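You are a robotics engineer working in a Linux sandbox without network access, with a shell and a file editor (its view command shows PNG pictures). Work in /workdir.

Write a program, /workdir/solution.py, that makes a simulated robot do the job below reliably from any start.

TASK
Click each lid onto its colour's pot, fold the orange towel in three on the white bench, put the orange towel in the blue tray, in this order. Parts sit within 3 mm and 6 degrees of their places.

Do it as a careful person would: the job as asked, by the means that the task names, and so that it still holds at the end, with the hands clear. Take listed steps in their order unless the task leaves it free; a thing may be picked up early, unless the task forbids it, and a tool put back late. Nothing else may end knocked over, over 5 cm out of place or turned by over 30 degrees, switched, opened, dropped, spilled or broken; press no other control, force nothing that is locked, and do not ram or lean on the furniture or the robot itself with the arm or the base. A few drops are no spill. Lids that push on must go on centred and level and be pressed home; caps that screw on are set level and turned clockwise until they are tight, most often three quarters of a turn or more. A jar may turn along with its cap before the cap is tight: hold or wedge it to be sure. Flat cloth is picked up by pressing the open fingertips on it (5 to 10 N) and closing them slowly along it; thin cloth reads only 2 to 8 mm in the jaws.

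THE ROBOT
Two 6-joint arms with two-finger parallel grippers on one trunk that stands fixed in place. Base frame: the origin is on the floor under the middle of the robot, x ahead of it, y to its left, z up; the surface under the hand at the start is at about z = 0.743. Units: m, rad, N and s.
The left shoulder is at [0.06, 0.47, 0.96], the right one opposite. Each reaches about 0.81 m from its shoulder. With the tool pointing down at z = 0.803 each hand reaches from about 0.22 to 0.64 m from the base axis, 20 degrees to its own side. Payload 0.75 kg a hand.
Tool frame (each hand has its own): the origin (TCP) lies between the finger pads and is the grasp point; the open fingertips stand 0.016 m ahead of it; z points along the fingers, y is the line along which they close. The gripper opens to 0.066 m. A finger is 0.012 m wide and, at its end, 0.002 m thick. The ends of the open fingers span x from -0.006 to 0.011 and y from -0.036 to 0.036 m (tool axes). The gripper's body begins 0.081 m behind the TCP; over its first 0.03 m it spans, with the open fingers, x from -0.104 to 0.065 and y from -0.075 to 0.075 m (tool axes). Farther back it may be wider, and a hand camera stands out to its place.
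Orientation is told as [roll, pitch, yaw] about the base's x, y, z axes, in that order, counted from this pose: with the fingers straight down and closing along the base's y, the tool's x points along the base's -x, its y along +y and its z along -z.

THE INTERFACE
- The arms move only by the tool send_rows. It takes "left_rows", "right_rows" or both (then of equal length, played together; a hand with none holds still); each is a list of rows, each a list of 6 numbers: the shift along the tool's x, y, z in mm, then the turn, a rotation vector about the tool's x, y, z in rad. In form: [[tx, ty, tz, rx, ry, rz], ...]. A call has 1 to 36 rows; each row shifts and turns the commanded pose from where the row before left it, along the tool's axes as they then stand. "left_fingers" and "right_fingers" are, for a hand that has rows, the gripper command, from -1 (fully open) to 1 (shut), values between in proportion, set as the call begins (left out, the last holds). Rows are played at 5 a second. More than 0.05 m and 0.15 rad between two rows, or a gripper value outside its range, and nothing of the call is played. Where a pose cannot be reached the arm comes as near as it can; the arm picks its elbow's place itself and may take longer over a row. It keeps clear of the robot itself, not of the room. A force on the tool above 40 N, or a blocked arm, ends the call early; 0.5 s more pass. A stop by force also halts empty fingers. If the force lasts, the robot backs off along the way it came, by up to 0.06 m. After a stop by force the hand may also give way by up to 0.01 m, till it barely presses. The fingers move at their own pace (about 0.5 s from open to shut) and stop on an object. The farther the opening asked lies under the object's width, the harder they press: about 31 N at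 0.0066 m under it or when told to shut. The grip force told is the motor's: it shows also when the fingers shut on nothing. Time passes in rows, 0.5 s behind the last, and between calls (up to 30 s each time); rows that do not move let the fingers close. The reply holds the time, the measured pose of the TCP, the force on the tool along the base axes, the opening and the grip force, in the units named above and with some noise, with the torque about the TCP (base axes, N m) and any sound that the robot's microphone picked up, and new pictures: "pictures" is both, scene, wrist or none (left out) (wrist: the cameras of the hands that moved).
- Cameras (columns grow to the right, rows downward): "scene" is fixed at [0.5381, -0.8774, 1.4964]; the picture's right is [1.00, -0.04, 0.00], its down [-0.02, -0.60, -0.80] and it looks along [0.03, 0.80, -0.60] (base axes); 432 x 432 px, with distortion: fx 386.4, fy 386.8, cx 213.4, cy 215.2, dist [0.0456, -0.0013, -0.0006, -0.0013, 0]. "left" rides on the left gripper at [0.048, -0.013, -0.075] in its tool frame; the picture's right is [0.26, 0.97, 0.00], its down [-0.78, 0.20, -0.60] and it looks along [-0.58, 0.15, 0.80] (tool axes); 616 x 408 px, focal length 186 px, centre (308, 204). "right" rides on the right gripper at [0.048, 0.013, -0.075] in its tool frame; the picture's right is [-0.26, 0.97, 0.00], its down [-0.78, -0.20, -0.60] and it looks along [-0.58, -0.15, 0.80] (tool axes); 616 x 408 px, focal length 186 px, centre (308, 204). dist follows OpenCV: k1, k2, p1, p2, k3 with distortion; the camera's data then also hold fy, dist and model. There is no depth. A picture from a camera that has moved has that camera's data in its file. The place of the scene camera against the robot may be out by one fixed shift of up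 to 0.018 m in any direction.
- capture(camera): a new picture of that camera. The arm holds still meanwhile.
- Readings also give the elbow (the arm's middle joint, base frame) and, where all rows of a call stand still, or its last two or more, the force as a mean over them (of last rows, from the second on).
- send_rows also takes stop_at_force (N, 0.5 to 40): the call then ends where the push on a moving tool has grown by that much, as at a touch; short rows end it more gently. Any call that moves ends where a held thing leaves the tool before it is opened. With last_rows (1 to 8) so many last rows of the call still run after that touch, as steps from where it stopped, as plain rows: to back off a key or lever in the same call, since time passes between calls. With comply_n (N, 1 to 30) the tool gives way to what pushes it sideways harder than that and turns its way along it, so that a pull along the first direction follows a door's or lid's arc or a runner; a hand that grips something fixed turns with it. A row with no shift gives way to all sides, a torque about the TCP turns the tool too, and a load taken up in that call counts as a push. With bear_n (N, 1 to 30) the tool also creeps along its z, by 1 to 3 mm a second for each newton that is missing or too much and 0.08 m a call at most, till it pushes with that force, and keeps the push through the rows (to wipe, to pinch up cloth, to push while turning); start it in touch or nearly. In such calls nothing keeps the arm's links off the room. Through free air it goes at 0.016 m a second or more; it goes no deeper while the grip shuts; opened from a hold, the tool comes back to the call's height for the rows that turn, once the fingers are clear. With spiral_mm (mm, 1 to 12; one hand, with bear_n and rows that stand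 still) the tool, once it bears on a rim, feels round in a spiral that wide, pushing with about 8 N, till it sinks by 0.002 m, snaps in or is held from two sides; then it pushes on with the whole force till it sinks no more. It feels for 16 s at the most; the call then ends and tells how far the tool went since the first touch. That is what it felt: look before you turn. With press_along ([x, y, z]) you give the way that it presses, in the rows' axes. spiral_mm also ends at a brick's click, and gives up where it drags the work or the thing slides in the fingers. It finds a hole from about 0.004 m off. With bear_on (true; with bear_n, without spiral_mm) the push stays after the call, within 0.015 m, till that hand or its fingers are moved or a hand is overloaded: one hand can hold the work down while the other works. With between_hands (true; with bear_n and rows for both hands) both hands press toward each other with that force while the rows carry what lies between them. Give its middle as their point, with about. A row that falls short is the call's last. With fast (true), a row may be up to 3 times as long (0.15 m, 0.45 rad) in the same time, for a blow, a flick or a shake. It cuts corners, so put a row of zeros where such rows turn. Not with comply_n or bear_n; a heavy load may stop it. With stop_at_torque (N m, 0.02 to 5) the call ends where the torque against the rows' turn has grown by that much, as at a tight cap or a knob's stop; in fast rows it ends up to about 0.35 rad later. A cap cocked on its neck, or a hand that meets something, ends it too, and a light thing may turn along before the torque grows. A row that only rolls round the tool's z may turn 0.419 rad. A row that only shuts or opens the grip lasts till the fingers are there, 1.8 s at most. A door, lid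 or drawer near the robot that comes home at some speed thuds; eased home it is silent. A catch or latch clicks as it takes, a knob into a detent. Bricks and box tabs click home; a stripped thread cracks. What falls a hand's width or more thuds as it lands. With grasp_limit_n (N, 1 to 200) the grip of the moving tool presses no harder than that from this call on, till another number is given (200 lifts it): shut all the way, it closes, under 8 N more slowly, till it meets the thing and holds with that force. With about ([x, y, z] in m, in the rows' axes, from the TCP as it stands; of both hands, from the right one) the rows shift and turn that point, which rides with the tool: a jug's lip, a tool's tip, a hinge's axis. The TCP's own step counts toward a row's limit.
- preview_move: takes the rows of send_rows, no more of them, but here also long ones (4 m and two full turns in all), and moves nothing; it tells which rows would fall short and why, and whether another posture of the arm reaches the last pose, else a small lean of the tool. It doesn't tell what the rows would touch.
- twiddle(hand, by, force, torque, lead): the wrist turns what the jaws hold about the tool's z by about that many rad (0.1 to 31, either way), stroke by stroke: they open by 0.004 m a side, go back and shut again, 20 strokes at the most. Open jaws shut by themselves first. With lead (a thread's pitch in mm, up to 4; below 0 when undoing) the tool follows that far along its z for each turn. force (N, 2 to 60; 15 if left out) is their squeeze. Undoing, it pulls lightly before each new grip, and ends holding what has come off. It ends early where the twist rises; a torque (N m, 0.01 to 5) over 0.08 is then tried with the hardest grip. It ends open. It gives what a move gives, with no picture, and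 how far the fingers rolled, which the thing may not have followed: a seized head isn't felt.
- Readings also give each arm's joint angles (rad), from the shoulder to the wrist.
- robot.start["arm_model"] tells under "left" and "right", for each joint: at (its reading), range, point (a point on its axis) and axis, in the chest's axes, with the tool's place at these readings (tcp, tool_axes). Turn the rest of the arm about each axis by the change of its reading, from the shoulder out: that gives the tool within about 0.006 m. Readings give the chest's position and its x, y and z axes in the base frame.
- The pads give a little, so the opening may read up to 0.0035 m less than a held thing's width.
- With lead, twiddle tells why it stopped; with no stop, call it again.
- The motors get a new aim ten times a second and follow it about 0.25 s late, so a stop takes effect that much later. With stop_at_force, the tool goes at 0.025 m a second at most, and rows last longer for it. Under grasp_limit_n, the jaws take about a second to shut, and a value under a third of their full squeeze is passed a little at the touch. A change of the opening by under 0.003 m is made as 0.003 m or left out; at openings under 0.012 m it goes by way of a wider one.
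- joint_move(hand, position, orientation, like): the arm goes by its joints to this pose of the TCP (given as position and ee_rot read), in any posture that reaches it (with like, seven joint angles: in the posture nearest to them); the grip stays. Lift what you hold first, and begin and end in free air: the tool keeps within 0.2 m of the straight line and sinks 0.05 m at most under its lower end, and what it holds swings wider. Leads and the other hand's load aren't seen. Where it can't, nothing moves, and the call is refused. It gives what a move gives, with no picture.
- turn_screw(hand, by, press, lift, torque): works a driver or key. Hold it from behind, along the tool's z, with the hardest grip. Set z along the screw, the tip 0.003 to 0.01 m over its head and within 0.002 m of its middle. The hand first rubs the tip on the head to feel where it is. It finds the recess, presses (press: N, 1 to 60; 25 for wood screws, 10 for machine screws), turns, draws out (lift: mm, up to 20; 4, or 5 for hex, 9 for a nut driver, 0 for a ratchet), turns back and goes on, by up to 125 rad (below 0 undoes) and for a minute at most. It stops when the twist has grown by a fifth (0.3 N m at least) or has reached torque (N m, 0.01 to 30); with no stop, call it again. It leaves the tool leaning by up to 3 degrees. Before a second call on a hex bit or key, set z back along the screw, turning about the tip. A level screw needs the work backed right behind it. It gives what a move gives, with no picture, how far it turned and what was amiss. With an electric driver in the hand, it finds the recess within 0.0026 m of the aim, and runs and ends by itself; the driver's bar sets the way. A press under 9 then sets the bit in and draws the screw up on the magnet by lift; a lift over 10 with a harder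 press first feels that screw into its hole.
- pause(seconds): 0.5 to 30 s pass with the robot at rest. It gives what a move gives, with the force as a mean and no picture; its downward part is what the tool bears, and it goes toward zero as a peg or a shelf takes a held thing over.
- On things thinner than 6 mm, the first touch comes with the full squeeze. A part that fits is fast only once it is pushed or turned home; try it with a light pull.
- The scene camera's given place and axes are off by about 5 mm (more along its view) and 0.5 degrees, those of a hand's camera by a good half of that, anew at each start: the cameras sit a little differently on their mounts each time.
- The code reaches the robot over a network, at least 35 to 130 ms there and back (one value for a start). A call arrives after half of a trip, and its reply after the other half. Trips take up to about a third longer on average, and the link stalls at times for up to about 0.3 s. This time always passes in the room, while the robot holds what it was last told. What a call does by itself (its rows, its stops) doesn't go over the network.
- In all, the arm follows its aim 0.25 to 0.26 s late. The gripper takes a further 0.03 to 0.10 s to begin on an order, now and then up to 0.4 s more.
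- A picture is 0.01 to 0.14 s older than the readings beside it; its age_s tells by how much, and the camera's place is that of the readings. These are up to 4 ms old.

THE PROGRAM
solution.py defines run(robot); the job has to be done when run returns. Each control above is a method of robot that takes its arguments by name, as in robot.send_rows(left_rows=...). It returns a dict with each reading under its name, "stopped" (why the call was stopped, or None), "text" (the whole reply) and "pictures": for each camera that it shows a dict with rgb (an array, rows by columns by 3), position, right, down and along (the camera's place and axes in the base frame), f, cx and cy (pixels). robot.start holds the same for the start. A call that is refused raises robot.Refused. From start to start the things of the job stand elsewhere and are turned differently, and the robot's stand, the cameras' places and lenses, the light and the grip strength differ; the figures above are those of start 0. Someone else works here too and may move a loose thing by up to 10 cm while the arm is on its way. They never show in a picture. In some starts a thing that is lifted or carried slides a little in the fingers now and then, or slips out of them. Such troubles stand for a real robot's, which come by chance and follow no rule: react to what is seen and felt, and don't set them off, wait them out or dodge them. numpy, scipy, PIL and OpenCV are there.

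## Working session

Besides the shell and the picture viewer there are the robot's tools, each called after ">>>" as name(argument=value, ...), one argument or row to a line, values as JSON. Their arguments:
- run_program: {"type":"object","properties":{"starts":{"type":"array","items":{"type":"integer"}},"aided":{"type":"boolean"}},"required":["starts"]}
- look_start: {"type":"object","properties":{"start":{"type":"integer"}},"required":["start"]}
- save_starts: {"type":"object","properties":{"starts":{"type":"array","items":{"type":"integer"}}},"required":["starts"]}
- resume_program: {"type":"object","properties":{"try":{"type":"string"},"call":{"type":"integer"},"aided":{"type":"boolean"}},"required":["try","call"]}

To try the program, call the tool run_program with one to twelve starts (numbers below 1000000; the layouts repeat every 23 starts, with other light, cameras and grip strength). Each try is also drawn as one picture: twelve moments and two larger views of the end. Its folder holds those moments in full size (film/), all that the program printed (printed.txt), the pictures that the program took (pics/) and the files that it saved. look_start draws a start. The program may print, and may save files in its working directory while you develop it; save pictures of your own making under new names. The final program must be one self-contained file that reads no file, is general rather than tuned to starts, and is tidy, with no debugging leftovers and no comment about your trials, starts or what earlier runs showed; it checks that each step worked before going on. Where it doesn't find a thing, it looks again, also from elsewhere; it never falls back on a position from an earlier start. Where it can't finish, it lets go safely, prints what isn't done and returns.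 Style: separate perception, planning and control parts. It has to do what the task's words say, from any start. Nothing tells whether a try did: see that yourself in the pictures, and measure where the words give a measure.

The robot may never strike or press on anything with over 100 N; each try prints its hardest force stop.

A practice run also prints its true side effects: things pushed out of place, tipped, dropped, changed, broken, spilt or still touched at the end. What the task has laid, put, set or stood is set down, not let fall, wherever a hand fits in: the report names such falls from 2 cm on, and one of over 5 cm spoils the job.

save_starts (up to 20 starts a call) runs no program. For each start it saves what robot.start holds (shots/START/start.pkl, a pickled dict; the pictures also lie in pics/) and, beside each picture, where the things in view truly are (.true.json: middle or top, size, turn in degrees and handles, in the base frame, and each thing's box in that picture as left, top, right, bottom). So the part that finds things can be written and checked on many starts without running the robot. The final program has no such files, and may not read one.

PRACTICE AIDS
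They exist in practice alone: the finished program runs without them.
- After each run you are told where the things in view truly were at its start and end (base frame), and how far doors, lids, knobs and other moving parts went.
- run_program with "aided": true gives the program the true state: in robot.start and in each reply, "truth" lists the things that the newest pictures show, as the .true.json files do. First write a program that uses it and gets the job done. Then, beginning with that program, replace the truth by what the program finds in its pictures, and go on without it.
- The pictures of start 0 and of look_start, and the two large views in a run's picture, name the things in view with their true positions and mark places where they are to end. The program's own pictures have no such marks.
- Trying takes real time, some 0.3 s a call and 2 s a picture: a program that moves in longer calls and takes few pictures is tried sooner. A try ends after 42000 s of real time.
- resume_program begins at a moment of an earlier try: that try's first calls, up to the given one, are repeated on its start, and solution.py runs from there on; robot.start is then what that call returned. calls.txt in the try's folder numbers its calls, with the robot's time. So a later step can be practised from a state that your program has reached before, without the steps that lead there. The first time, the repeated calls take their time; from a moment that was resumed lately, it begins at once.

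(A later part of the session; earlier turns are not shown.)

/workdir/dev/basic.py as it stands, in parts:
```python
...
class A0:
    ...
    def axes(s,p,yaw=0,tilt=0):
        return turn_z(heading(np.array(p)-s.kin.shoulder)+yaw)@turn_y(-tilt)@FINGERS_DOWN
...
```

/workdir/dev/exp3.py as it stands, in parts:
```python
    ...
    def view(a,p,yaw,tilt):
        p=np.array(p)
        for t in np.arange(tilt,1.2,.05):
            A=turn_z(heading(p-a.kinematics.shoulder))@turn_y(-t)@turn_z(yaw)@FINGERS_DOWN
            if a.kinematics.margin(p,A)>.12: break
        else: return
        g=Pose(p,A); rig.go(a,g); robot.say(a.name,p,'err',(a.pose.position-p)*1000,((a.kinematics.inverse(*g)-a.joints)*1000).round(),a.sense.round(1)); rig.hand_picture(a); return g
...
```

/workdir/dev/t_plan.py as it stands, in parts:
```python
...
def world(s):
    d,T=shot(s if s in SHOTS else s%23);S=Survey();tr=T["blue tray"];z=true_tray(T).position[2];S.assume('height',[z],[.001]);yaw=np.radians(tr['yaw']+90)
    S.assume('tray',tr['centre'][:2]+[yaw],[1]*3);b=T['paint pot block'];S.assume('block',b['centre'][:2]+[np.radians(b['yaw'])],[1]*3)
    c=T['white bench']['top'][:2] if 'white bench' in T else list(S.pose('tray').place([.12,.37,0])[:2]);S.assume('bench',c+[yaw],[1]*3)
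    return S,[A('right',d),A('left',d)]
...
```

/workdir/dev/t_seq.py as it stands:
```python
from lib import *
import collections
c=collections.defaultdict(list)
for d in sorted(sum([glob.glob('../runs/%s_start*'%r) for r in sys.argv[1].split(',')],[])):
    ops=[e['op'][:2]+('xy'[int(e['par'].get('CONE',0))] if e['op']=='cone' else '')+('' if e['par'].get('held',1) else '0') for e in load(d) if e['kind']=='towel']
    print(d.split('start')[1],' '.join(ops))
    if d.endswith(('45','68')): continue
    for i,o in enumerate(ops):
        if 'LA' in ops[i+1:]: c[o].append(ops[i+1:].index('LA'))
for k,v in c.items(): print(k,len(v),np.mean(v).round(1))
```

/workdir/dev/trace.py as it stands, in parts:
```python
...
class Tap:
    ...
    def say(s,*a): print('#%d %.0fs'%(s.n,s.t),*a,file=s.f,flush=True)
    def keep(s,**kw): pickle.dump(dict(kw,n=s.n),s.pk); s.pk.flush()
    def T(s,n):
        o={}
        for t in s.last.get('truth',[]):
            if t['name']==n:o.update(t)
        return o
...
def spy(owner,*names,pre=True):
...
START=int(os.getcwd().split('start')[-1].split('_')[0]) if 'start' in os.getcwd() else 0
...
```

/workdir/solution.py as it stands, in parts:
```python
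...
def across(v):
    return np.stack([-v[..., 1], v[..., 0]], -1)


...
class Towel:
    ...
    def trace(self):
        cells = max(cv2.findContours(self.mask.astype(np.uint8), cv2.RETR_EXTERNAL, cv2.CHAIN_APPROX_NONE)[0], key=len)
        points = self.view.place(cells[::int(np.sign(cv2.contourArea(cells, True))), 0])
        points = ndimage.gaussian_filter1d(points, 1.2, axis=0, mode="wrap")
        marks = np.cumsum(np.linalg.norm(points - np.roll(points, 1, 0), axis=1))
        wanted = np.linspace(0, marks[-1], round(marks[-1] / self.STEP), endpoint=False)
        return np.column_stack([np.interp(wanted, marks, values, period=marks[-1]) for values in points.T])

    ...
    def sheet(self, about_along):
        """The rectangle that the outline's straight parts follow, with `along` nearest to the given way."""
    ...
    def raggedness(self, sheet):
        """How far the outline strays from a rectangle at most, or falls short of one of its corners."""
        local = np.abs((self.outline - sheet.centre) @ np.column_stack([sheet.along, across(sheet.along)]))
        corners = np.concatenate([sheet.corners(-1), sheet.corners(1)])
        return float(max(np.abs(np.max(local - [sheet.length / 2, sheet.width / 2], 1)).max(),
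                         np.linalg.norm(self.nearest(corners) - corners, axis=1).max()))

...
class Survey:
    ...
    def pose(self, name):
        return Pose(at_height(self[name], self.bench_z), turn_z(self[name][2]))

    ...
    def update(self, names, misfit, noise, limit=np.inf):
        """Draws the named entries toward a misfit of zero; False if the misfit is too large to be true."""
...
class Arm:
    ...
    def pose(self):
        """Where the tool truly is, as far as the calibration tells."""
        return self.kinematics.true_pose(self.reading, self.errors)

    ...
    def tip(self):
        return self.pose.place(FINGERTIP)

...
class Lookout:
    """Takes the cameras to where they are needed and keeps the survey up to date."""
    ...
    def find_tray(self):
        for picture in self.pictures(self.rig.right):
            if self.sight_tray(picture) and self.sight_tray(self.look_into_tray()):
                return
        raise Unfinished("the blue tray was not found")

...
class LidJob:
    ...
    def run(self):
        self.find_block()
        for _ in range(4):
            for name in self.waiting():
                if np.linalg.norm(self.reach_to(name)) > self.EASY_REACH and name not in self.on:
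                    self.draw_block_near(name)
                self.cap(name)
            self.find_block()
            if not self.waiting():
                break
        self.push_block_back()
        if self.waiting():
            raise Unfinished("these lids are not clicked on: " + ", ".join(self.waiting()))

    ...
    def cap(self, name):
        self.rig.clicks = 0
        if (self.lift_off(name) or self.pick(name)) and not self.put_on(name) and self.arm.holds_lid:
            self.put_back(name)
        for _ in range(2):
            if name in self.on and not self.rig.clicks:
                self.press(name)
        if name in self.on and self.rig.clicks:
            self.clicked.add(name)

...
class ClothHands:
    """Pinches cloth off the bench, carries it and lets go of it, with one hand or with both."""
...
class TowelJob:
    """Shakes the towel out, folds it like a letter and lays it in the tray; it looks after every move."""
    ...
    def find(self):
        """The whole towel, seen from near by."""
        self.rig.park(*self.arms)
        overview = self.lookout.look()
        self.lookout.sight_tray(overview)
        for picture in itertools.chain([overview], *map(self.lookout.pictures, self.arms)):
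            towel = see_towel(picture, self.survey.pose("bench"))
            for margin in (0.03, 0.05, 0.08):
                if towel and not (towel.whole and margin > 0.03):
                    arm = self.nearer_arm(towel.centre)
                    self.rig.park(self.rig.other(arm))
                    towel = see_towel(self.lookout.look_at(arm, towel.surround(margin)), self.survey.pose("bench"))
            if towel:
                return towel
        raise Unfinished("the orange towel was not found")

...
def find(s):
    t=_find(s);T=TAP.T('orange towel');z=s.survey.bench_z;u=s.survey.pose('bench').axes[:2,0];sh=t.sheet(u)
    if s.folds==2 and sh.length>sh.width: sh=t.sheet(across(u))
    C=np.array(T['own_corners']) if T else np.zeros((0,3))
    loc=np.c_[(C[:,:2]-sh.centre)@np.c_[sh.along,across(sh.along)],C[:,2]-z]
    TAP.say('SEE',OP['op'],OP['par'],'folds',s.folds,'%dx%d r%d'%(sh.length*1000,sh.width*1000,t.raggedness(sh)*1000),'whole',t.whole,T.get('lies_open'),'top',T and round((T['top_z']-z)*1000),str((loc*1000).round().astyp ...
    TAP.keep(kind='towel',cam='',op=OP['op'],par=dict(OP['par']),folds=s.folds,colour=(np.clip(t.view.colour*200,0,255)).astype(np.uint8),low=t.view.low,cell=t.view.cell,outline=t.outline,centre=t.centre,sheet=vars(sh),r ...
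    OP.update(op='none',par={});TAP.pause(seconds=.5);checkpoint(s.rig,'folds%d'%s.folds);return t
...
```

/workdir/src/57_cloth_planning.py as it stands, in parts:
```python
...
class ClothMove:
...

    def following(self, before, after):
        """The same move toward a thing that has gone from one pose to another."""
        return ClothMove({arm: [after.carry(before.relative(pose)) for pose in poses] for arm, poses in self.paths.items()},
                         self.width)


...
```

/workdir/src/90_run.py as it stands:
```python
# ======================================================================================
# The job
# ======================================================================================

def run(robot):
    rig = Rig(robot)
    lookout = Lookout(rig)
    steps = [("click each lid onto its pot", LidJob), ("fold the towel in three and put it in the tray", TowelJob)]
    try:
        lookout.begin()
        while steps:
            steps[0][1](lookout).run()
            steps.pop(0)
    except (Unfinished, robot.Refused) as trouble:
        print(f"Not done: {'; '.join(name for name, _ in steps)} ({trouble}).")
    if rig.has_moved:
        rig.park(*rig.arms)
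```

```bash
cd /workdir/dev && sed -i "s/S.assume('tray',tr\['centre'\]\[:2\]+\[yaw\],\[1\]\*3)/S.assume('tray',list(true_tray(T).position[:2])+[yaw],[1]*3)/" t_plan.py && python t_ideal.py 35 161 9 && cat > towel_trace.py <<'E'
OP={'op':'start','par':{}}
_init=TowelJob.__init__
def _i(s,*a): _init(s,*a);globals()['JOB']=s
TowelJob.__init__=_i
_find=Lookout.find_towel
def find(lo,h):
    t=_find(lo,h);s=JOB;T=TAP.T('orange towel');z=s.survey.bench_z;u=s.survey.pose('bench').axes[:2,0];sh=t.sheet(u)
    if s.folds==2 and sh.length>sh.width: sh=t.sheet(across(u))
    C=np.array(T['own_corners']) if T else np.zeros((0,3))
    loc=np.c_[(C[:,:2]-sh.centre)@np.c_[sh.along,across(sh.along)],C[:,2]-z]
    TAP.say('SEE',OP['op'],OP['par'],'folds',s.folds,'%dx%d r%d'%(sh.length*1000,sh.width*1000,t.raggedness(sh)*1000),'whole',t.whole,T.get('lies_open'),'top',T and round((T['top_z']-z)*1000),str((loc*1000).round().astype(int).tolist()).replace(' ',''))
    TAP.keep(kind='towel',cam='',op=OP['op'],par=dict(OP['par']),folds=s.folds,colour=(np.clip(t.view.colour*200,0,255)).astype(np.uint8),low=t.view.low,cell=t.view.cell,outline=t.outline,centre=t.centre,sheet=vars(sh),rag=t.raggedness(sh),C=C,loc=loc,T=T,z=z,u=u,tray=s.survey['tray'].copy(),bench=s.survey['bench'].copy())
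    OP.update(op='none',par={});return t
Lookout.find_towel=find
_pinch=ClothHands.pinch
def pinch(s,m):
    TAP.keep(kind='pinch',cam='',tools=[tuple(p[0]) for p in m.paths.values()],width=m.width)
    ok=_pinch(s,m);OP['par']['held']=[round(a.opening*1000,1) for a in m.paths] if ok else 0
    OP['par']['tilt']=[round(np.degrees(np.arccos(min(1,-p[0].axes[2,2])))) for p in m.paths.values()];TAP.say('PINCH',ok,[(a.name[0],a.opening,round(np.degrees(np.arccos(min(1,-p[0].axes[2,2]))))) for a,p in m.paths.items()]);return ok
ClothHands.pinch=pinch
_lg=ClothHands.let_go
def let_go(s,w):
    OP['par'].setdefault('op',[a.opening*1000 for a in w]);OP['par']['z']=[round((a.tip[2]-s.rig.survey.bench_z)*1000) for a in w];TAP.say('LETGO',[(a.name[0],a.opening,round((a.tip[2]-s.rig.survey.bench_z)*1000),a.force.round().tolist()) for a in w]);return _lg(s,w)
ClothHands.let_go=let_go
spy(LidJob,'draw_block_near','push_block_back','put_back','cap','press','find_block');spy(LidJob,'grasp','hook',pre=False);spy(Rig,'recover');spy(TrayMover,'slide');spy(ClothHands,'advance',pre=False);spy(ClothMove,'following');spy(Lookout,'sight_tray',pre=False)
RNG=np.random.default_rng(START);VARY={}
for _n in('spread','shift','fold','stow'):
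    def _g(s,*a,_f=getattr(TowelJob,_n),_n=_n):
        OP['op']=_n
        for k,v in VARY.get(_n,{}).items(): globals()[k]=OP['par'][k]=float(RNG.choice(v))
        return _f(s,*a)
    setattr(TowelJob,_n,_g)
_pl=TowelJob.plan_lay
def plan_lay(s,holds):
    r=_pl(s,holds)
    if holds:
        h=holds[0];k='cone' if len(h.points)==1 else 'diag' if h.span>.3 else 'LAY' if r[2] else 'hem';TAP.say('PLAN',k,len(holds),bool(r[1]),h.points.round(3).tolist(),round(h.span,3))
        if r[1]: OP['op']=k
    return r
TowelJob.plan_lay=plan_lay
_run=run
def run(robot):
    _run(Tap(robot));TAP.say('END')
E
cat > ../build.sh <<'E'
#!/bin/bash
# build.sh [final]
cd /workdir
if [ "$1" = final ]; then cat src/*.py > solution.py; else cat src/*.py dev/trace.py dev/towel_trace.py "$@" > solution.py; fi
python -m py_compile solution.py && python -m pyflakes solution.py 2>/dev/null | grep -v TAP | head
E
chmod +x ../build.sh; ../build.sh; cd ..
```

```text
35 bench [ 0.59  0.29 -0.09] r0 0.70 aside -0.12 site [0.421 0.135] reach 0.65 0.54 0.1 0.1 0.1 0.1 0.1 stow 0.2
161 bench [0.57 0.31 0.02] r0 0.71 aside -0.12 site [0.422 0.138] reach 0.68 0.52 0.1 0.1 0.9 0.1 0.1 stow 0.3
9 bench [ 0.57 -0.03 -0.1 ] r0 0.57 aside 0.00 site [0.423 0.01 ] reach 0.57 0.60 0.1 0.1 0.1 0.1 0.1 stow 0.0
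```

>>> run_program(
  starts=[35,46,114,137,161,121,101,104,110,123,179,215],
  aided=true,
)

```text
start 35: the program ran to its end; ended at 597 s after 326 calls; force stops 0; side effects: towel tray was pushed out of place; picture: runs/027_start35/film.png
truly, at the start (base frame, m): paint pot block middle [0.519, 0.706, 0.769], turned 12.0 degrees; purple pot lid middle [0.352, 0.524, 0.75], turned 35.0 degrees; green pot lid middle [0.342, 0.741, 0.75], turned 65.0 degrees; yellow pot lid middle [0.325, 0.323, 0.75], turned 119.0 degrees; red pot lid middle [0.558, 0.488, 0.75], turned 166.0 degrees; blue pot lid middle [0.353, 0.649, 0.75], turned 90.0 degrees; orange towel middle [0.518, 0.228, 0.762], its own corners [[0.456, 0.29, 0.743], [0.542, 0.314, 0.77], [0.594, 0.198, 0.743], [0.46, 0.13, 0.766]], 23% lying open; white bench top [0.588, 0.286, 0.742], turned -95.0 degrees; blue tray top [0.438, -0.073, 0.746], turned -95.0 degrees; yellow t-shirt middle [0.423, -0.808, 0.744], its own corners (two of the hem, then the upper outer ends) [[0.206, -0.623, 0.744], [0.178, -0.955, 0.744], [0.517, -1.069, 0.745], [0.558, -0.566, 0.745]], the middle of its top edge [0.625, -0.825, 0.743], 100% lying open
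truly, at the end (base frame, m): paint pot block middle [0.521, 0.706, 0.769], turned 12.0 degrees; purple pot lid middle [0.455, 0.749, 0.791], turned 60.0 degrees; green pot lid middle [0.563, 0.771, 0.791], turned 52.0 degrees; yellow pot lid middle [0.478, 0.641, 0.791], turned 172.0 degrees; red pot lid middle [0.586, 0.664, 0.791], turned -175.0 degrees; blue pot lid middle [0.521, 0.706, 0.791], turned 85.0 degrees; orange towel middle [0.43, -0.213, 0.754], its own corners [[0.286, -0.163, 0.764], [0.561, -0.132, 0.747], [0.57, -0.244, 0.753], [0.296, -0.254, 0.747]], 33% lying open; white bench top [0.588, 0.286, 0.742], turned -95.0 degrees; blue tray top [0.429, -0.194, 0.746], turned -95.0 degrees; blue tray middle [0.429, -0.194, 0.759], turned -95.0 degrees; yellow t-shirt middle [0.423, -0.808, 0.744], its own corners (two of the hem, then the upper outer ends) [[0.206, -0.623, 0.744], [0.178, -0.955, 0.744], [0.517, -1.069, 0.745], [0.558, -0.566, 0.745]], the middle of its top edge [0.625, -0.825, 0.743], 100% lying open
Not done: fold the towel in three and put it in the tray (the blue tray was not found).

start 46: the program ran to its end; ended at 1351 s after 627 calls; force stops 0; side effects: none; picture: runs/027_start46/film.png
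truly, at the start (base frame, m): paint pot block middle [0.593, 0.523, 0.757], turned -75.0 degrees; purple pot lid middle [0.416, 0.462, 0.738], turned -50.0 degrees; green pot lid middle [0.327, 0.465, 0.738], turned -26.0 degrees; yellow pot lid middle [0.294, 0.317, 0.738], turned -70.0 degrees; red pot lid middle [0.44, 0.262, 0.738], turned -49.0 degrees; blue pot lid middle [0.326, 0.645, 0.738], turned -100.0 degrees; orange towel middle [0.41, 0.078, 0.751], its own corners [[0.346, 0.13, 0.731], [0.428, 0.164, 0.757], [0.502, 0.103, 0.731], [0.349, -0.019, 0.731]], 22% lying open; white bench top [0.574, 0.157, 0.73], turned -89.0 degrees; blue tray top [0.46, -0.215, 0.734], turned -89.0 degrees; blue tray middle [0.46, -0.215, 0.748], turned -89.0 degrees
truly, at the end (base frame, m): paint pot block middle [0.596, 0.524, 0.757], turned -74.0 degrees; purple pot lid middle [0.634, 0.592, 0.779], turned -36.0 degrees; green pot lid middle [0.665, 0.487, 0.779], turned -53.0 degrees; yellow pot lid middle [0.528, 0.561, 0.779], turned -10.0 degrees; red pot lid middle [0.559, 0.456, 0.779], turned -23.0 degrees; blue pot lid middle [0.596, 0.524, 0.779], turned -124.0 degrees; orange towel middle [0.457, -0.232, 0.746], its own corners [[0.585, -0.149, 0.746], [0.327, -0.199, 0.753], [0.349, -0.284, 0.754], [0.567, -0.222, 0.737]], 31% lying open; white bench top [0.574, 0.157, 0.73], turned -89.0 degrees; blue tray top [0.46, -0.216, 0.734], turned -89.0 degrees; blue tray middle [0.46, -0.216, 0.748], turned -89.0 degrees

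start 114: the program ran to its end; ended at 999 s after 507 calls; force stops 0; side effects: towel tray was pushed out of place; picture: runs/027_start114/film.png
truly, at the start (base frame, m): paint pot block middle [0.578, 0.715, 0.777], turned 160.0 degrees; purple pot lid middle [0.313, 0.555, 0.758], turned -96.0 degrees; green pot lid middle [0.355, 0.851, 0.758], turned 125.0 degrees; yellow pot lid middle [0.385, 0.576, 0.758], turned -86.0 degrees; red pot lid middle [0.585, 0.513, 0.758], turned 170.0 degrees; blue pot lid middle [0.379, 0.759, 0.758], turned -20.0 degrees; orange towel middle [0.548, 0.26, 0.769], its own corners [[0.463, 0.331, 0.75], [0.61, 0.33, 0.75], [0.618, 0.253, 0.75], [0.489, 0.138, 0.75]], 26% lying open; white bench top [0.599, 0.323, 0.75], turned -88.0 degrees; blue tray top [0.491, -0.051, 0.754], turned -88.0 degrees; blue tray middle [0.491, -0.051, 0.767], turned -88.0 degrees
truly, at the end (base frame, m): paint pot block middle [0.578, 0.715, 0.777], turned 159.0 degrees; purple pot lid middle [0.611, 0.645, 0.799], turned -113.0 degrees; green pot lid middle [0.508, 0.683, 0.799], turned 40.0 degrees; yellow pot lid middle [0.649, 0.748, 0.799], turned -124.0 degrees; red pot lid middle [0.546, 0.786, 0.799], turned -175.0 degrees; blue pot lid middle [0.578, 0.715, 0.799], turned -37.0 degrees; orange towel middle [0.524, -0.201, 0.762], its own corners [[0.396, -0.272, 0.764], [0.664, -0.202, 0.762], [0.64, -0.102, 0.755], [0.394, -0.155, 0.762]], 35% lying open; white bench top [0.599, 0.323, 0.75], turned -88.0 degrees; blue tray top [0.496, -0.174, 0.754], turned -88.0 degrees; blue tray middle [0.496, -0.174, 0.767], turned -88.0 degrees; yellow t-shirt middle [0.562, -0.783, 0.752], its own corners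 (two of the hem, then the upper outer ends) [[0.325, -0.624, 0.751], [0.336, -0.957, 0.752], [0.685, -1.031, 0.753], [0.668, -0.527, 0.753]], the middle of its top edge [0.765, -0.776, 0.751], 100% lying open
Not done: fold the towel in three and put it in the tray (the blue tray was not found).

start 137: the program ran to its end; ended at 2539 s after 1178 calls; force stops 0; side effects: none; picture: runs/027_start137/film.png
truly, at the start (base frame, m): paint pot block middle [0.526, 0.763, 0.759], turned 160.0 degrees; purple pot lid middle [0.262, 0.604, 0.74], turned -96.0 degrees; green pot lid middle [0.304, 0.9, 0.74], turned 125.0 degrees; yellow pot lid middle [0.334, 0.625, 0.74], turned -86.0 degrees; red pot lid middle [0.533, 0.561, 0.74], turned 170.0 degrees; blue pot lid middle [0.327, 0.807, 0.74], turned -20.0 degrees; orange towel middle [0.497, 0.308, 0.751], its own corners [[0.411, 0.38, 0.733], [0.558, 0.379, 0.733], [0.567, 0.301, 0.733], [0.437, 0.186, 0.733]], 26% lying open; white bench top [0.547, 0.371, 0.732], turned -88.0 degrees; blue tray top [0.44, -0.002, 0.736], turned -88.0 degrees; blue tray middle [0.44, -0.002, 0.749], turned -88.0 degrees
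truly, at the end (base frame, m): paint pot block middle [0.527, 0.764, 0.759], turned 159.0 degrees; purple pot lid middle [0.559, 0.693, 0.781], turned -109.0 degrees; green pot lid middle [0.456, 0.732, 0.781], turned 82.0 degrees; yellow pot lid middle [0.598, 0.796, 0.781], turned -147.0 degrees; red pot lid middle [0.495, 0.835, 0.781], turned -162.0 degrees; blue pot lid middle [0.527, 0.764, 0.781], turned -44.0 degrees; orange towel middle [0.394, 0.206, 0.739], its own corners [[0.282, 0.357, 0.733], [0.265, 0.124, 0.742], [0.372, 0.114, 0.747], [0.431, 0.313, 0.742]], 51% lying open; white bench top [0.547, 0.371, 0.732], turned -88.0 degrees; blue tray top [0.447, 0.005, 0.736], turned -89.0 degrees; yellow t-shirt middle [0.51, -0.734, 0.734], its own corners (two of the hem, then the upper outer ends) [[0.273, -0.576, 0.734], [0.284, -0.909, 0.734], [0.633, -0.983, 0.735], [0.617, -0.478, 0.735]], the middle of its top edge [0.713, -0.728, 0.733], 100% lying open
Not done: fold the towel in three and put it in the tray (the towel could not be folded).

start 161: the program ran to its end; ended at 858 s after 430 calls; force stops 0; side effects: towel tray was pushed out of place; picture: runs/027_start161/film.png
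truly, at the start (base frame, m): paint pot block middle [0.59, 0.673, 0.76], turned -75.0 degrees; purple pot lid middle [0.413, 0.612, 0.741], turned -50.0 degrees; green pot lid middle [0.325, 0.615, 0.741], turned -26.0 degrees; yellow pot lid middle [0.291, 0.467, 0.741], turned -70.0 degrees; red pot lid middle [0.438, 0.412, 0.741], turned -49.0 degrees; blue pot lid middle [0.323, 0.795, 0.741], turned -100.0 degrees; orange towel middle [0.407, 0.228, 0.753], its own corners [[0.344, 0.28, 0.733], [0.426, 0.314, 0.759], [0.499, 0.253, 0.733], [0.347, 0.131, 0.733]], 22% lying open; white bench top [0.572, 0.306, 0.733], turned -89.0 degrees; blue tray top [0.458, -0.065, 0.737], turned -89.0 degrees; blue tray middle [0.458, -0.065, 0.75], turned -89.0 degrees
truly, at the end (base frame, m): paint pot block middle [0.591, 0.673, 0.76], turned -75.0 degrees; purple pot lid middle [0.63, 0.741, 0.782], turned -2.0 degrees; green pot lid middle [0.659, 0.635, 0.782], turned -10.0 degrees; yellow pot lid middle [0.524, 0.712, 0.782], turned -45.0 degrees; red pot lid middle [0.553, 0.606, 0.782], turned -25.0 degrees; blue pot lid middle [0.591, 0.673, 0.782], turned -132.0 degrees; orange towel middle [0.456, -0.211, 0.744], its own corners [[0.312, -0.264, 0.737], [0.575, -0.21, 0.748], [0.58, -0.12, 0.76], [0.313, -0.184, 0.738]], 35% lying open; white bench top [0.572, 0.306, 0.733], turned -89.0 degrees; blue tray top [0.461, -0.193, 0.737], turned -89.0 degrees; blue tray middle [0.461, -0.193, 0.75], turned -89.0 degrees; yellow t-shirt middle [0.516, -0.799, 0.735], its own corners (two of the hem, then the upper outer ends) [[0.281, -0.636, 0.734], [0.287, -0.969, 0.735], [0.635, -1.049, 0.736], [0.627, -0.544, 0.736]], the middle of its top edge [0.719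, -0.795, 0.734], 100% lying open
Not done: fold the towel in three and put it in the tray (the blue tray was not found).

start 121: the program ran to its end; ended at 0 s after 1 calls; force stops 0; side effects: none; picture: runs/027_start121/film.png
truly, at the start (base frame, m): paint pot block middle [0.725, -0.284, 0.775], turned -92.0 degrees; purple pot lid middle [0.704, 0.029, 0.756], turned -44.0 degrees; green pot lid middle [0.593, -0.138, 0.756], turned -71.0 degrees; red pot lid middle [0.521, -0.303, 0.756], turned 83.0 degrees; blue pot lid middle [0.853, -0.12, 0.756], turned 19.0 degrees; orange towel middle [0.38, -0.408, 0.764], its own corners [[0.315, -0.331, 0.749], [0.458, -0.344, 0.749], [0.506, -0.468, 0.749], [0.264, -0.516, 0.749]], 33% lying open; white bench top [0.5, -0.488, 0.748], turned -141.0 degrees; blue tray top [0.137, -0.625, 0.751], turned -141.0 degrees; blue tray middle [0.137, -0.625, 0.765], turned -141.0 degrees
truly, at the end (base frame, m): paint pot block middle [0.725, -0.284, 0.775], turned -92.0 degrees; purple pot lid middle [0.704, 0.029, 0.756], turned -44.0 degrees; green pot lid middle [0.593, -0.138, 0.756], turned -71.0 degrees; red pot lid middle [0.521, -0.303, 0.756], turned 83.0 degrees; blue pot lid middle [0.853, -0.12, 0.756], turned 19.0 degrees; orange towel middle [0.38, -0.408, 0.764], its own corners [[0.315, -0.331, 0.749], [0.458, -0.344, 0.749], [0.506, -0.468, 0.749], [0.264, -0.516, 0.749]], 33% lying open; white bench top [0.5, -0.488, 0.748], turned -141.0 degrees; blue tray top [0.137, -0.625, 0.751], turned -141.0 degrees; blue tray middle [0.137, -0.625, 0.765], turned -141.0 degrees
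Not done: click each lid onto its pot; fold the towel in three and put it in the tray (the bench stands too much askew for both arms to work on it).

start 101: the program ran to its end; ended at 805 s after 429 calls; force stops 0; side effects: none; picture: runs/027_start101/film.png
truly, at the start (base frame, m): paint pot block middle [0.591, 0.356, 0.761], turned 152.0 degrees; purple pot lid middle [0.445, 0.219, 0.742], turned -93.0 degrees; green pot lid middle [0.351, 0.441, 0.742], turned -81.0 degrees; yellow pot lid middle [0.369, 0.253, 0.742], turned 21.0 degrees; red pot lid middle [0.532, 0.171, 0.742], turned 166.0 degrees; blue pot lid middle [0.371, 0.123, 0.742], turned -160.0 degrees; orange towel middle [0.491, -0.066, 0.754], its own corners [[0.405, 0.013, 0.741], [0.567, 0.009, 0.735], [0.574, -0.083, 0.735], [0.412, -0.198, 0.736]], 28% lying open; white bench top [0.573, -0.026, 0.734], turned -96.0 degrees; blue tray top [0.414, -0.382, 0.738], turned -96.0 degrees
truly, at the end (base frame, m): paint pot block middle [0.592, 0.355, 0.761], turned 152.0 degrees; purple pot lid middle [0.615, 0.281, 0.783], turned -79.0 degrees; green pot lid middle [0.518, 0.332, 0.783], turned -92.0 degrees; yellow pot lid middle [0.666, 0.379, 0.783], turned 33.0 degrees; red pot lid middle [0.569, 0.43, 0.783], turned -167.0 degrees; blue pot lid middle [0.592, 0.355, 0.783], turned -123.0 degrees; orange towel middle [0.413, -0.382, 0.743], its own corners [[0.556, -0.433, 0.74], [0.266, -0.424, 0.745], [0.273, -0.299, 0.739], [0.553, -0.341, 0.756]], 34% lying open; white bench top [0.573, -0.026, 0.734], turned -96.0 degrees; blue tray top [0.414, -0.382, 0.738], turned -96.0 degrees; blue tray middle [0.414, -0.382, 0.752], turned -96.0 degrees

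start 104: the program ran to its end; ended at 434 s after 255 calls; force stops 0; side effects: none; picture: runs/027_start104/film.png
truly, at the start (base frame, m): paint pot block middle [0.503, 0.506, 0.762], turned 12.0 degrees; purple pot lid middle [0.336, 0.325, 0.743], turned 35.0 degrees; green pot lid middle [0.325, 0.541, 0.743], turned 65.0 degrees; yellow pot lid middle [0.309, 0.123, 0.743], turned 119.0 degrees; red pot lid middle [0.541, 0.289, 0.743], turned 166.0 degrees; blue pot lid middle [0.336, 0.45, 0.743], turned 90.0 degrees; orange towel middle [0.502, 0.029, 0.756], its own corners [[0.439, 0.091, 0.736], [0.525, 0.115, 0.763], [0.578, -0.001, 0.736], [0.443, -0.069, 0.759]], 23% lying open; white bench top [0.571, 0.087, 0.735], turned -95.0 degrees; blue tray top [0.421, -0.272, 0.739], turned -95.0 degrees; blue tray middle [0.421, -0.272, 0.752], turned -95.0 degrees
truly, at the end (base frame, m): paint pot block middle [0.503, 0.506, 0.762], turned 12.0 degrees; purple pot lid middle [0.438, 0.549, 0.784], turned 74.0 degrees; green pot lid middle [0.546, 0.571, 0.784], turned 63.0 degrees; yellow pot lid middle [0.461, 0.441, 0.784], turned 170.0 degrees; red pot lid middle [0.568, 0.464, 0.784], turned 179.0 degrees; blue pot lid middle [0.503, 0.506, 0.784], turned 134.0 degrees; orange towel middle [0.415, -0.287, 0.745], its own corners [[0.552, -0.209, 0.759], [0.262, -0.267, 0.742], [0.292, -0.346, 0.771], [0.54, -0.312, 0.741]], 33% lying open; white bench top [0.571, 0.087, 0.735], turned -95.0 degrees; blue tray top [0.421, -0.272, 0.739], turned -95.0 degrees; blue tray middle [0.421, -0.272, 0.752], turned -95.0 degrees

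start 110: the program ran to its end; ended at 577 s after 314 calls; force stops 0; side effects: none; picture: runs/027_start110/film.png
truly, at the start (base frame, m): paint pot block middle [0.615, 0.429, 0.757], turned -179.0 degrees; purple pot lid middle [0.409, 0.281, 0.738], turned 98.0 degrees; green pot lid middle [0.605, 0.119, 0.738], turned 22.0 degrees; yellow pot lid middle [0.404, 0.196, 0.738], turned -47.0 degrees; red pot lid middle [0.266, 0.208, 0.738], turned 161.0 degrees; blue pot lid middle [0.364, 0.406, 0.738], turned 166.0 degrees; orange towel middle [0.514, -0.018, 0.75], its own corners [[0.426, 0.04, 0.732], [0.574, 0.062, 0.731], [0.593, -0.016, 0.731], [0.448, -0.148, 0.732]], 28% lying open; white bench top [0.562, 0.008, 0.73], turned -96.0 degrees; blue tray top [0.405, -0.348, 0.734], turned -96.0 degrees; blue tray middle [0.405, -0.348, 0.748], turned -96.0 degrees
truly, at the end (base frame, m): paint pot block middle [0.619, 0.427, 0.757], turned -178.0 degrees; purple pot lid middle [0.676, 0.374, 0.779], turned 116.0 degrees; green pot lid middle [0.566, 0.37, 0.779], turned 17.0 degrees; yellow pot lid middle [0.672, 0.484, 0.779], turned -6.0 degrees; red pot lid middle [0.562, 0.48, 0.779], turned -159.0 degrees; blue pot lid middle [0.619, 0.427, 0.779], turned 175.0 degrees; orange towel middle [0.399, -0.36, 0.741], its own corners [[0.545, -0.402, 0.741], [0.266, -0.391, 0.737], [0.252, -0.295, 0.75], [0.53, -0.292, 0.738]], 34% lying open; white bench top [0.562, 0.008, 0.73], turned -96.0 degrees; blue tray top [0.405, -0.348, 0.734], turned -96.0 degrees; blue tray middle [0.405, -0.348, 0.748], turned -96.0 degrees

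start 123: the program ran to its end; ended at 1231 s after 573 calls; force stops 0; side effects: none; picture: runs/027_start123/film.png
truly, at the start (base frame, m): paint pot block middle [0.637, 0.267, 0.775], turned -135.0 degrees; purple pot lid middle [0.498, 0.462, 0.756], turned -156.0 degrees; green pot lid middle [0.395, 0.451, 0.756], turned 72.0 degrees; yellow pot lid middle [0.407, 0.343, 0.756], turned -32.0 degrees; red pot lid middle [0.416, 0.175, 0.756], turned 88.0 degrees; blue pot lid middle [0.3, 0.323, 0.756], turned -46.0 degrees; orange towel middle [0.523, 0.07, 0.769], its own corners [[0.44, 0.087, 0.749], [0.505, 0.152, 0.775], [0.621, 0.097, 0.749], [0.505, -0.061, 0.751]], 25% lying open; white bench top [0.578, 0.048, 0.748], turned -92.0 degrees; blue tray top [0.447, -0.318, 0.752], turned -92.0 degrees; blue tray middle [0.447, -0.318, 0.766], turned -92.0 degrees
truly, at the end (base frame, m): paint pot block middle [0.64, 0.268, 0.775], turned -135.0 degrees; purple pot lid middle [0.718, 0.268, 0.798], turned -128.0 degrees; green pot lid middle [0.641, 0.19, 0.798], turned 97.0 degrees; yellow pot lid middle [0.64, 0.346, 0.798], turned -23.0 degrees; red pot lid middle [0.563, 0.268, 0.798], turned 112.0 degrees; blue pot lid middle [0.64, 0.268, 0.798], turned -4.0 degrees; orange towel middle [0.441, -0.325, 0.76], its own corners [[0.298, -0.263, 0.753], [0.576, -0.261, 0.763], [0.579, -0.355, 0.765], [0.308, -0.389, 0.755]], 32% lying open; white bench top [0.578, 0.048, 0.748], turned -92.0 degrees; blue tray top [0.447, -0.319, 0.752], turned -92.0 degrees; blue tray middle [0.447, -0.319, 0.766], turned -92.0 degrees

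start 179: the program ran to its end; ended at 476 s after 269 calls; force stops 0; side effects: none; picture: runs/027_start179/film.png
truly, at the start (base frame, m): paint pot block middle [0.67, 0.473, 0.772], turned -179.0 degrees; purple pot lid middle [0.464, 0.325, 0.753], turned 98.0 degrees; green pot lid middle [0.66, 0.164, 0.753], turned 22.0 degrees; yellow pot lid middle [0.459, 0.241, 0.753], turned -47.0 degrees; red pot lid middle [0.321, 0.252, 0.753], turned 161.0 degrees; blue pot lid middle [0.419, 0.451, 0.753], turned 166.0 degrees; orange towel middle [0.569, 0.027, 0.765], its own corners [[0.481, 0.084, 0.747], [0.629, 0.106, 0.746], [0.648, 0.029, 0.746], [0.503, -0.103, 0.747]], 28% lying open; blue tray top [0.46, -0.304, 0.749], turned -96.0 degrees; blue tray middle [0.46, -0.304, 0.763], turned -96.0 degrees
truly, at the end (base frame, m): paint pot block middle [0.672, 0.474, 0.772], turned 180.0 degrees; purple pot lid middle [0.727, 0.419, 0.794], turned 155.0 degrees; green pot lid middle [0.617, 0.419, 0.794], turned 13.0 degrees; yellow pot lid middle [0.728, 0.529, 0.794], turned 31.0 degrees; red pot lid middle [0.618, 0.529, 0.794], turned -150.0 degrees; blue pot lid middle [0.672, 0.474, 0.794], turned 169.0 degrees; orange towel middle [0.468, -0.312, 0.756], its own corners [[0.597, -0.349, 0.768], [0.32, -0.346, 0.75], [0.329, -0.248, 0.75], [0.588, -0.249, 0.765]], 32% lying open; white bench top [0.617, 0.052, 0.745], turned -96.0 degrees; blue tray top [0.46, -0.304, 0.749], turned -96.0 degrees; blue tray middle [0.46, -0.304, 0.763], turned -96.0 degrees

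start 215: the program ran to its end; ended at 842 s after 430 calls; force stops 1, the hardest at 40 N; side effects: none; picture: runs/027_start215/film.png
truly, at the start (base frame, m): paint pot block middle [0.637, 0.267, 0.762], turned -135.0 degrees; purple pot lid middle [0.498, 0.462, 0.743], turned -156.0 degrees; green pot lid middle [0.395, 0.451, 0.743], turned 72.0 degrees; yellow pot lid middle [0.407, 0.343, 0.743], turned -32.0 degrees; red pot lid middle [0.416, 0.175, 0.743], turned 88.0 degrees; blue pot lid middle [0.3, 0.323, 0.743], turned -46.0 degrees; orange towel middle [0.523, 0.07, 0.755], its own corners [[0.44, 0.087, 0.736], [0.505, 0.152, 0.762], [0.621, 0.097, 0.736], [0.505, -0.061, 0.737]], 25% lying open; white bench top [0.578, 0.048, 0.735], turned -92.0 degrees; blue tray top [0.447, -0.318, 0.739], turned -92.0 degrees; blue tray middle [0.447, -0.318, 0.753], turned -92.0 degrees
truly, at the end (base frame, m): paint pot block middle [0.64, 0.267, 0.762], turned -135.0 degrees; purple pot lid middle [0.718, 0.267, 0.784], turned -129.0 degrees; green pot lid middle [0.64, 0.189, 0.784], turned 94.0 degrees; yellow pot lid middle [0.64, 0.345, 0.784], turned -25.0 degrees; red pot lid middle [0.562, 0.267, 0.784], turned 105.0 degrees; blue pot lid middle [0.64, 0.267, 0.784], turned 11.0 degrees; orange towel middle [0.446, -0.322, 0.747], its own corners [[0.573, -0.246, 0.751], [0.317, -0.289, 0.749], [0.308, -0.378, 0.747], [0.567, -0.35, 0.744]], 31% lying open; white bench top [0.578, 0.048, 0.735], turned -92.0 degrees; blue tray top [0.447, -0.318, 0.739], turned -92.0 degrees; blue tray middle [0.447, -0.318, 0.753], turned -92.0 degrees
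```

```bash
cd /workdir
cd dev && python t_seq.py 027 | head -12 && python tw.py 027 150 13 46 101 104 110 123 179 215 && cp ../view/a.jpg ../view/b.jpg && python tw.py 027 150 13 35 114 161 137
```

```text
101 st sh0 he he LA fo0 fo cox cox cox sh he LA fo st
104 st sh he LA LA fo st
110 st sh he cox he di he LA fo st
114 st sh he sh LA0 he LA LA fo st sh cox cox he cox he LA fo st
121 
123 st he LA cox he he LA cox cox he LA fo cox LA he0 cox cox he he sh LA LA LA fo st
137 st sh he sh sh cox he he LA0 LA LA0 cox0 cox he sh he0 he sh he cox cox0 cox he LA he LA he LA cox he LA he LA he LA fo st he sh he LA LA LA0 LA fo0 fo sh he0 sh0 cox he cox cox he cox sh he he LA LA
161 st he LA LA fo cox cox he cox di he LA LA fo st
179 st sh he sh LA fo st
215 st he LA fo cox LA fo st sh cox cox sh he LA fo st
35 st cox cox di he he LA fo st
46 st he sh he di he LA fo cox cox LA he LA0 LA fo cox he cox he sh LA fo st cox cox cox he LA fo st
```

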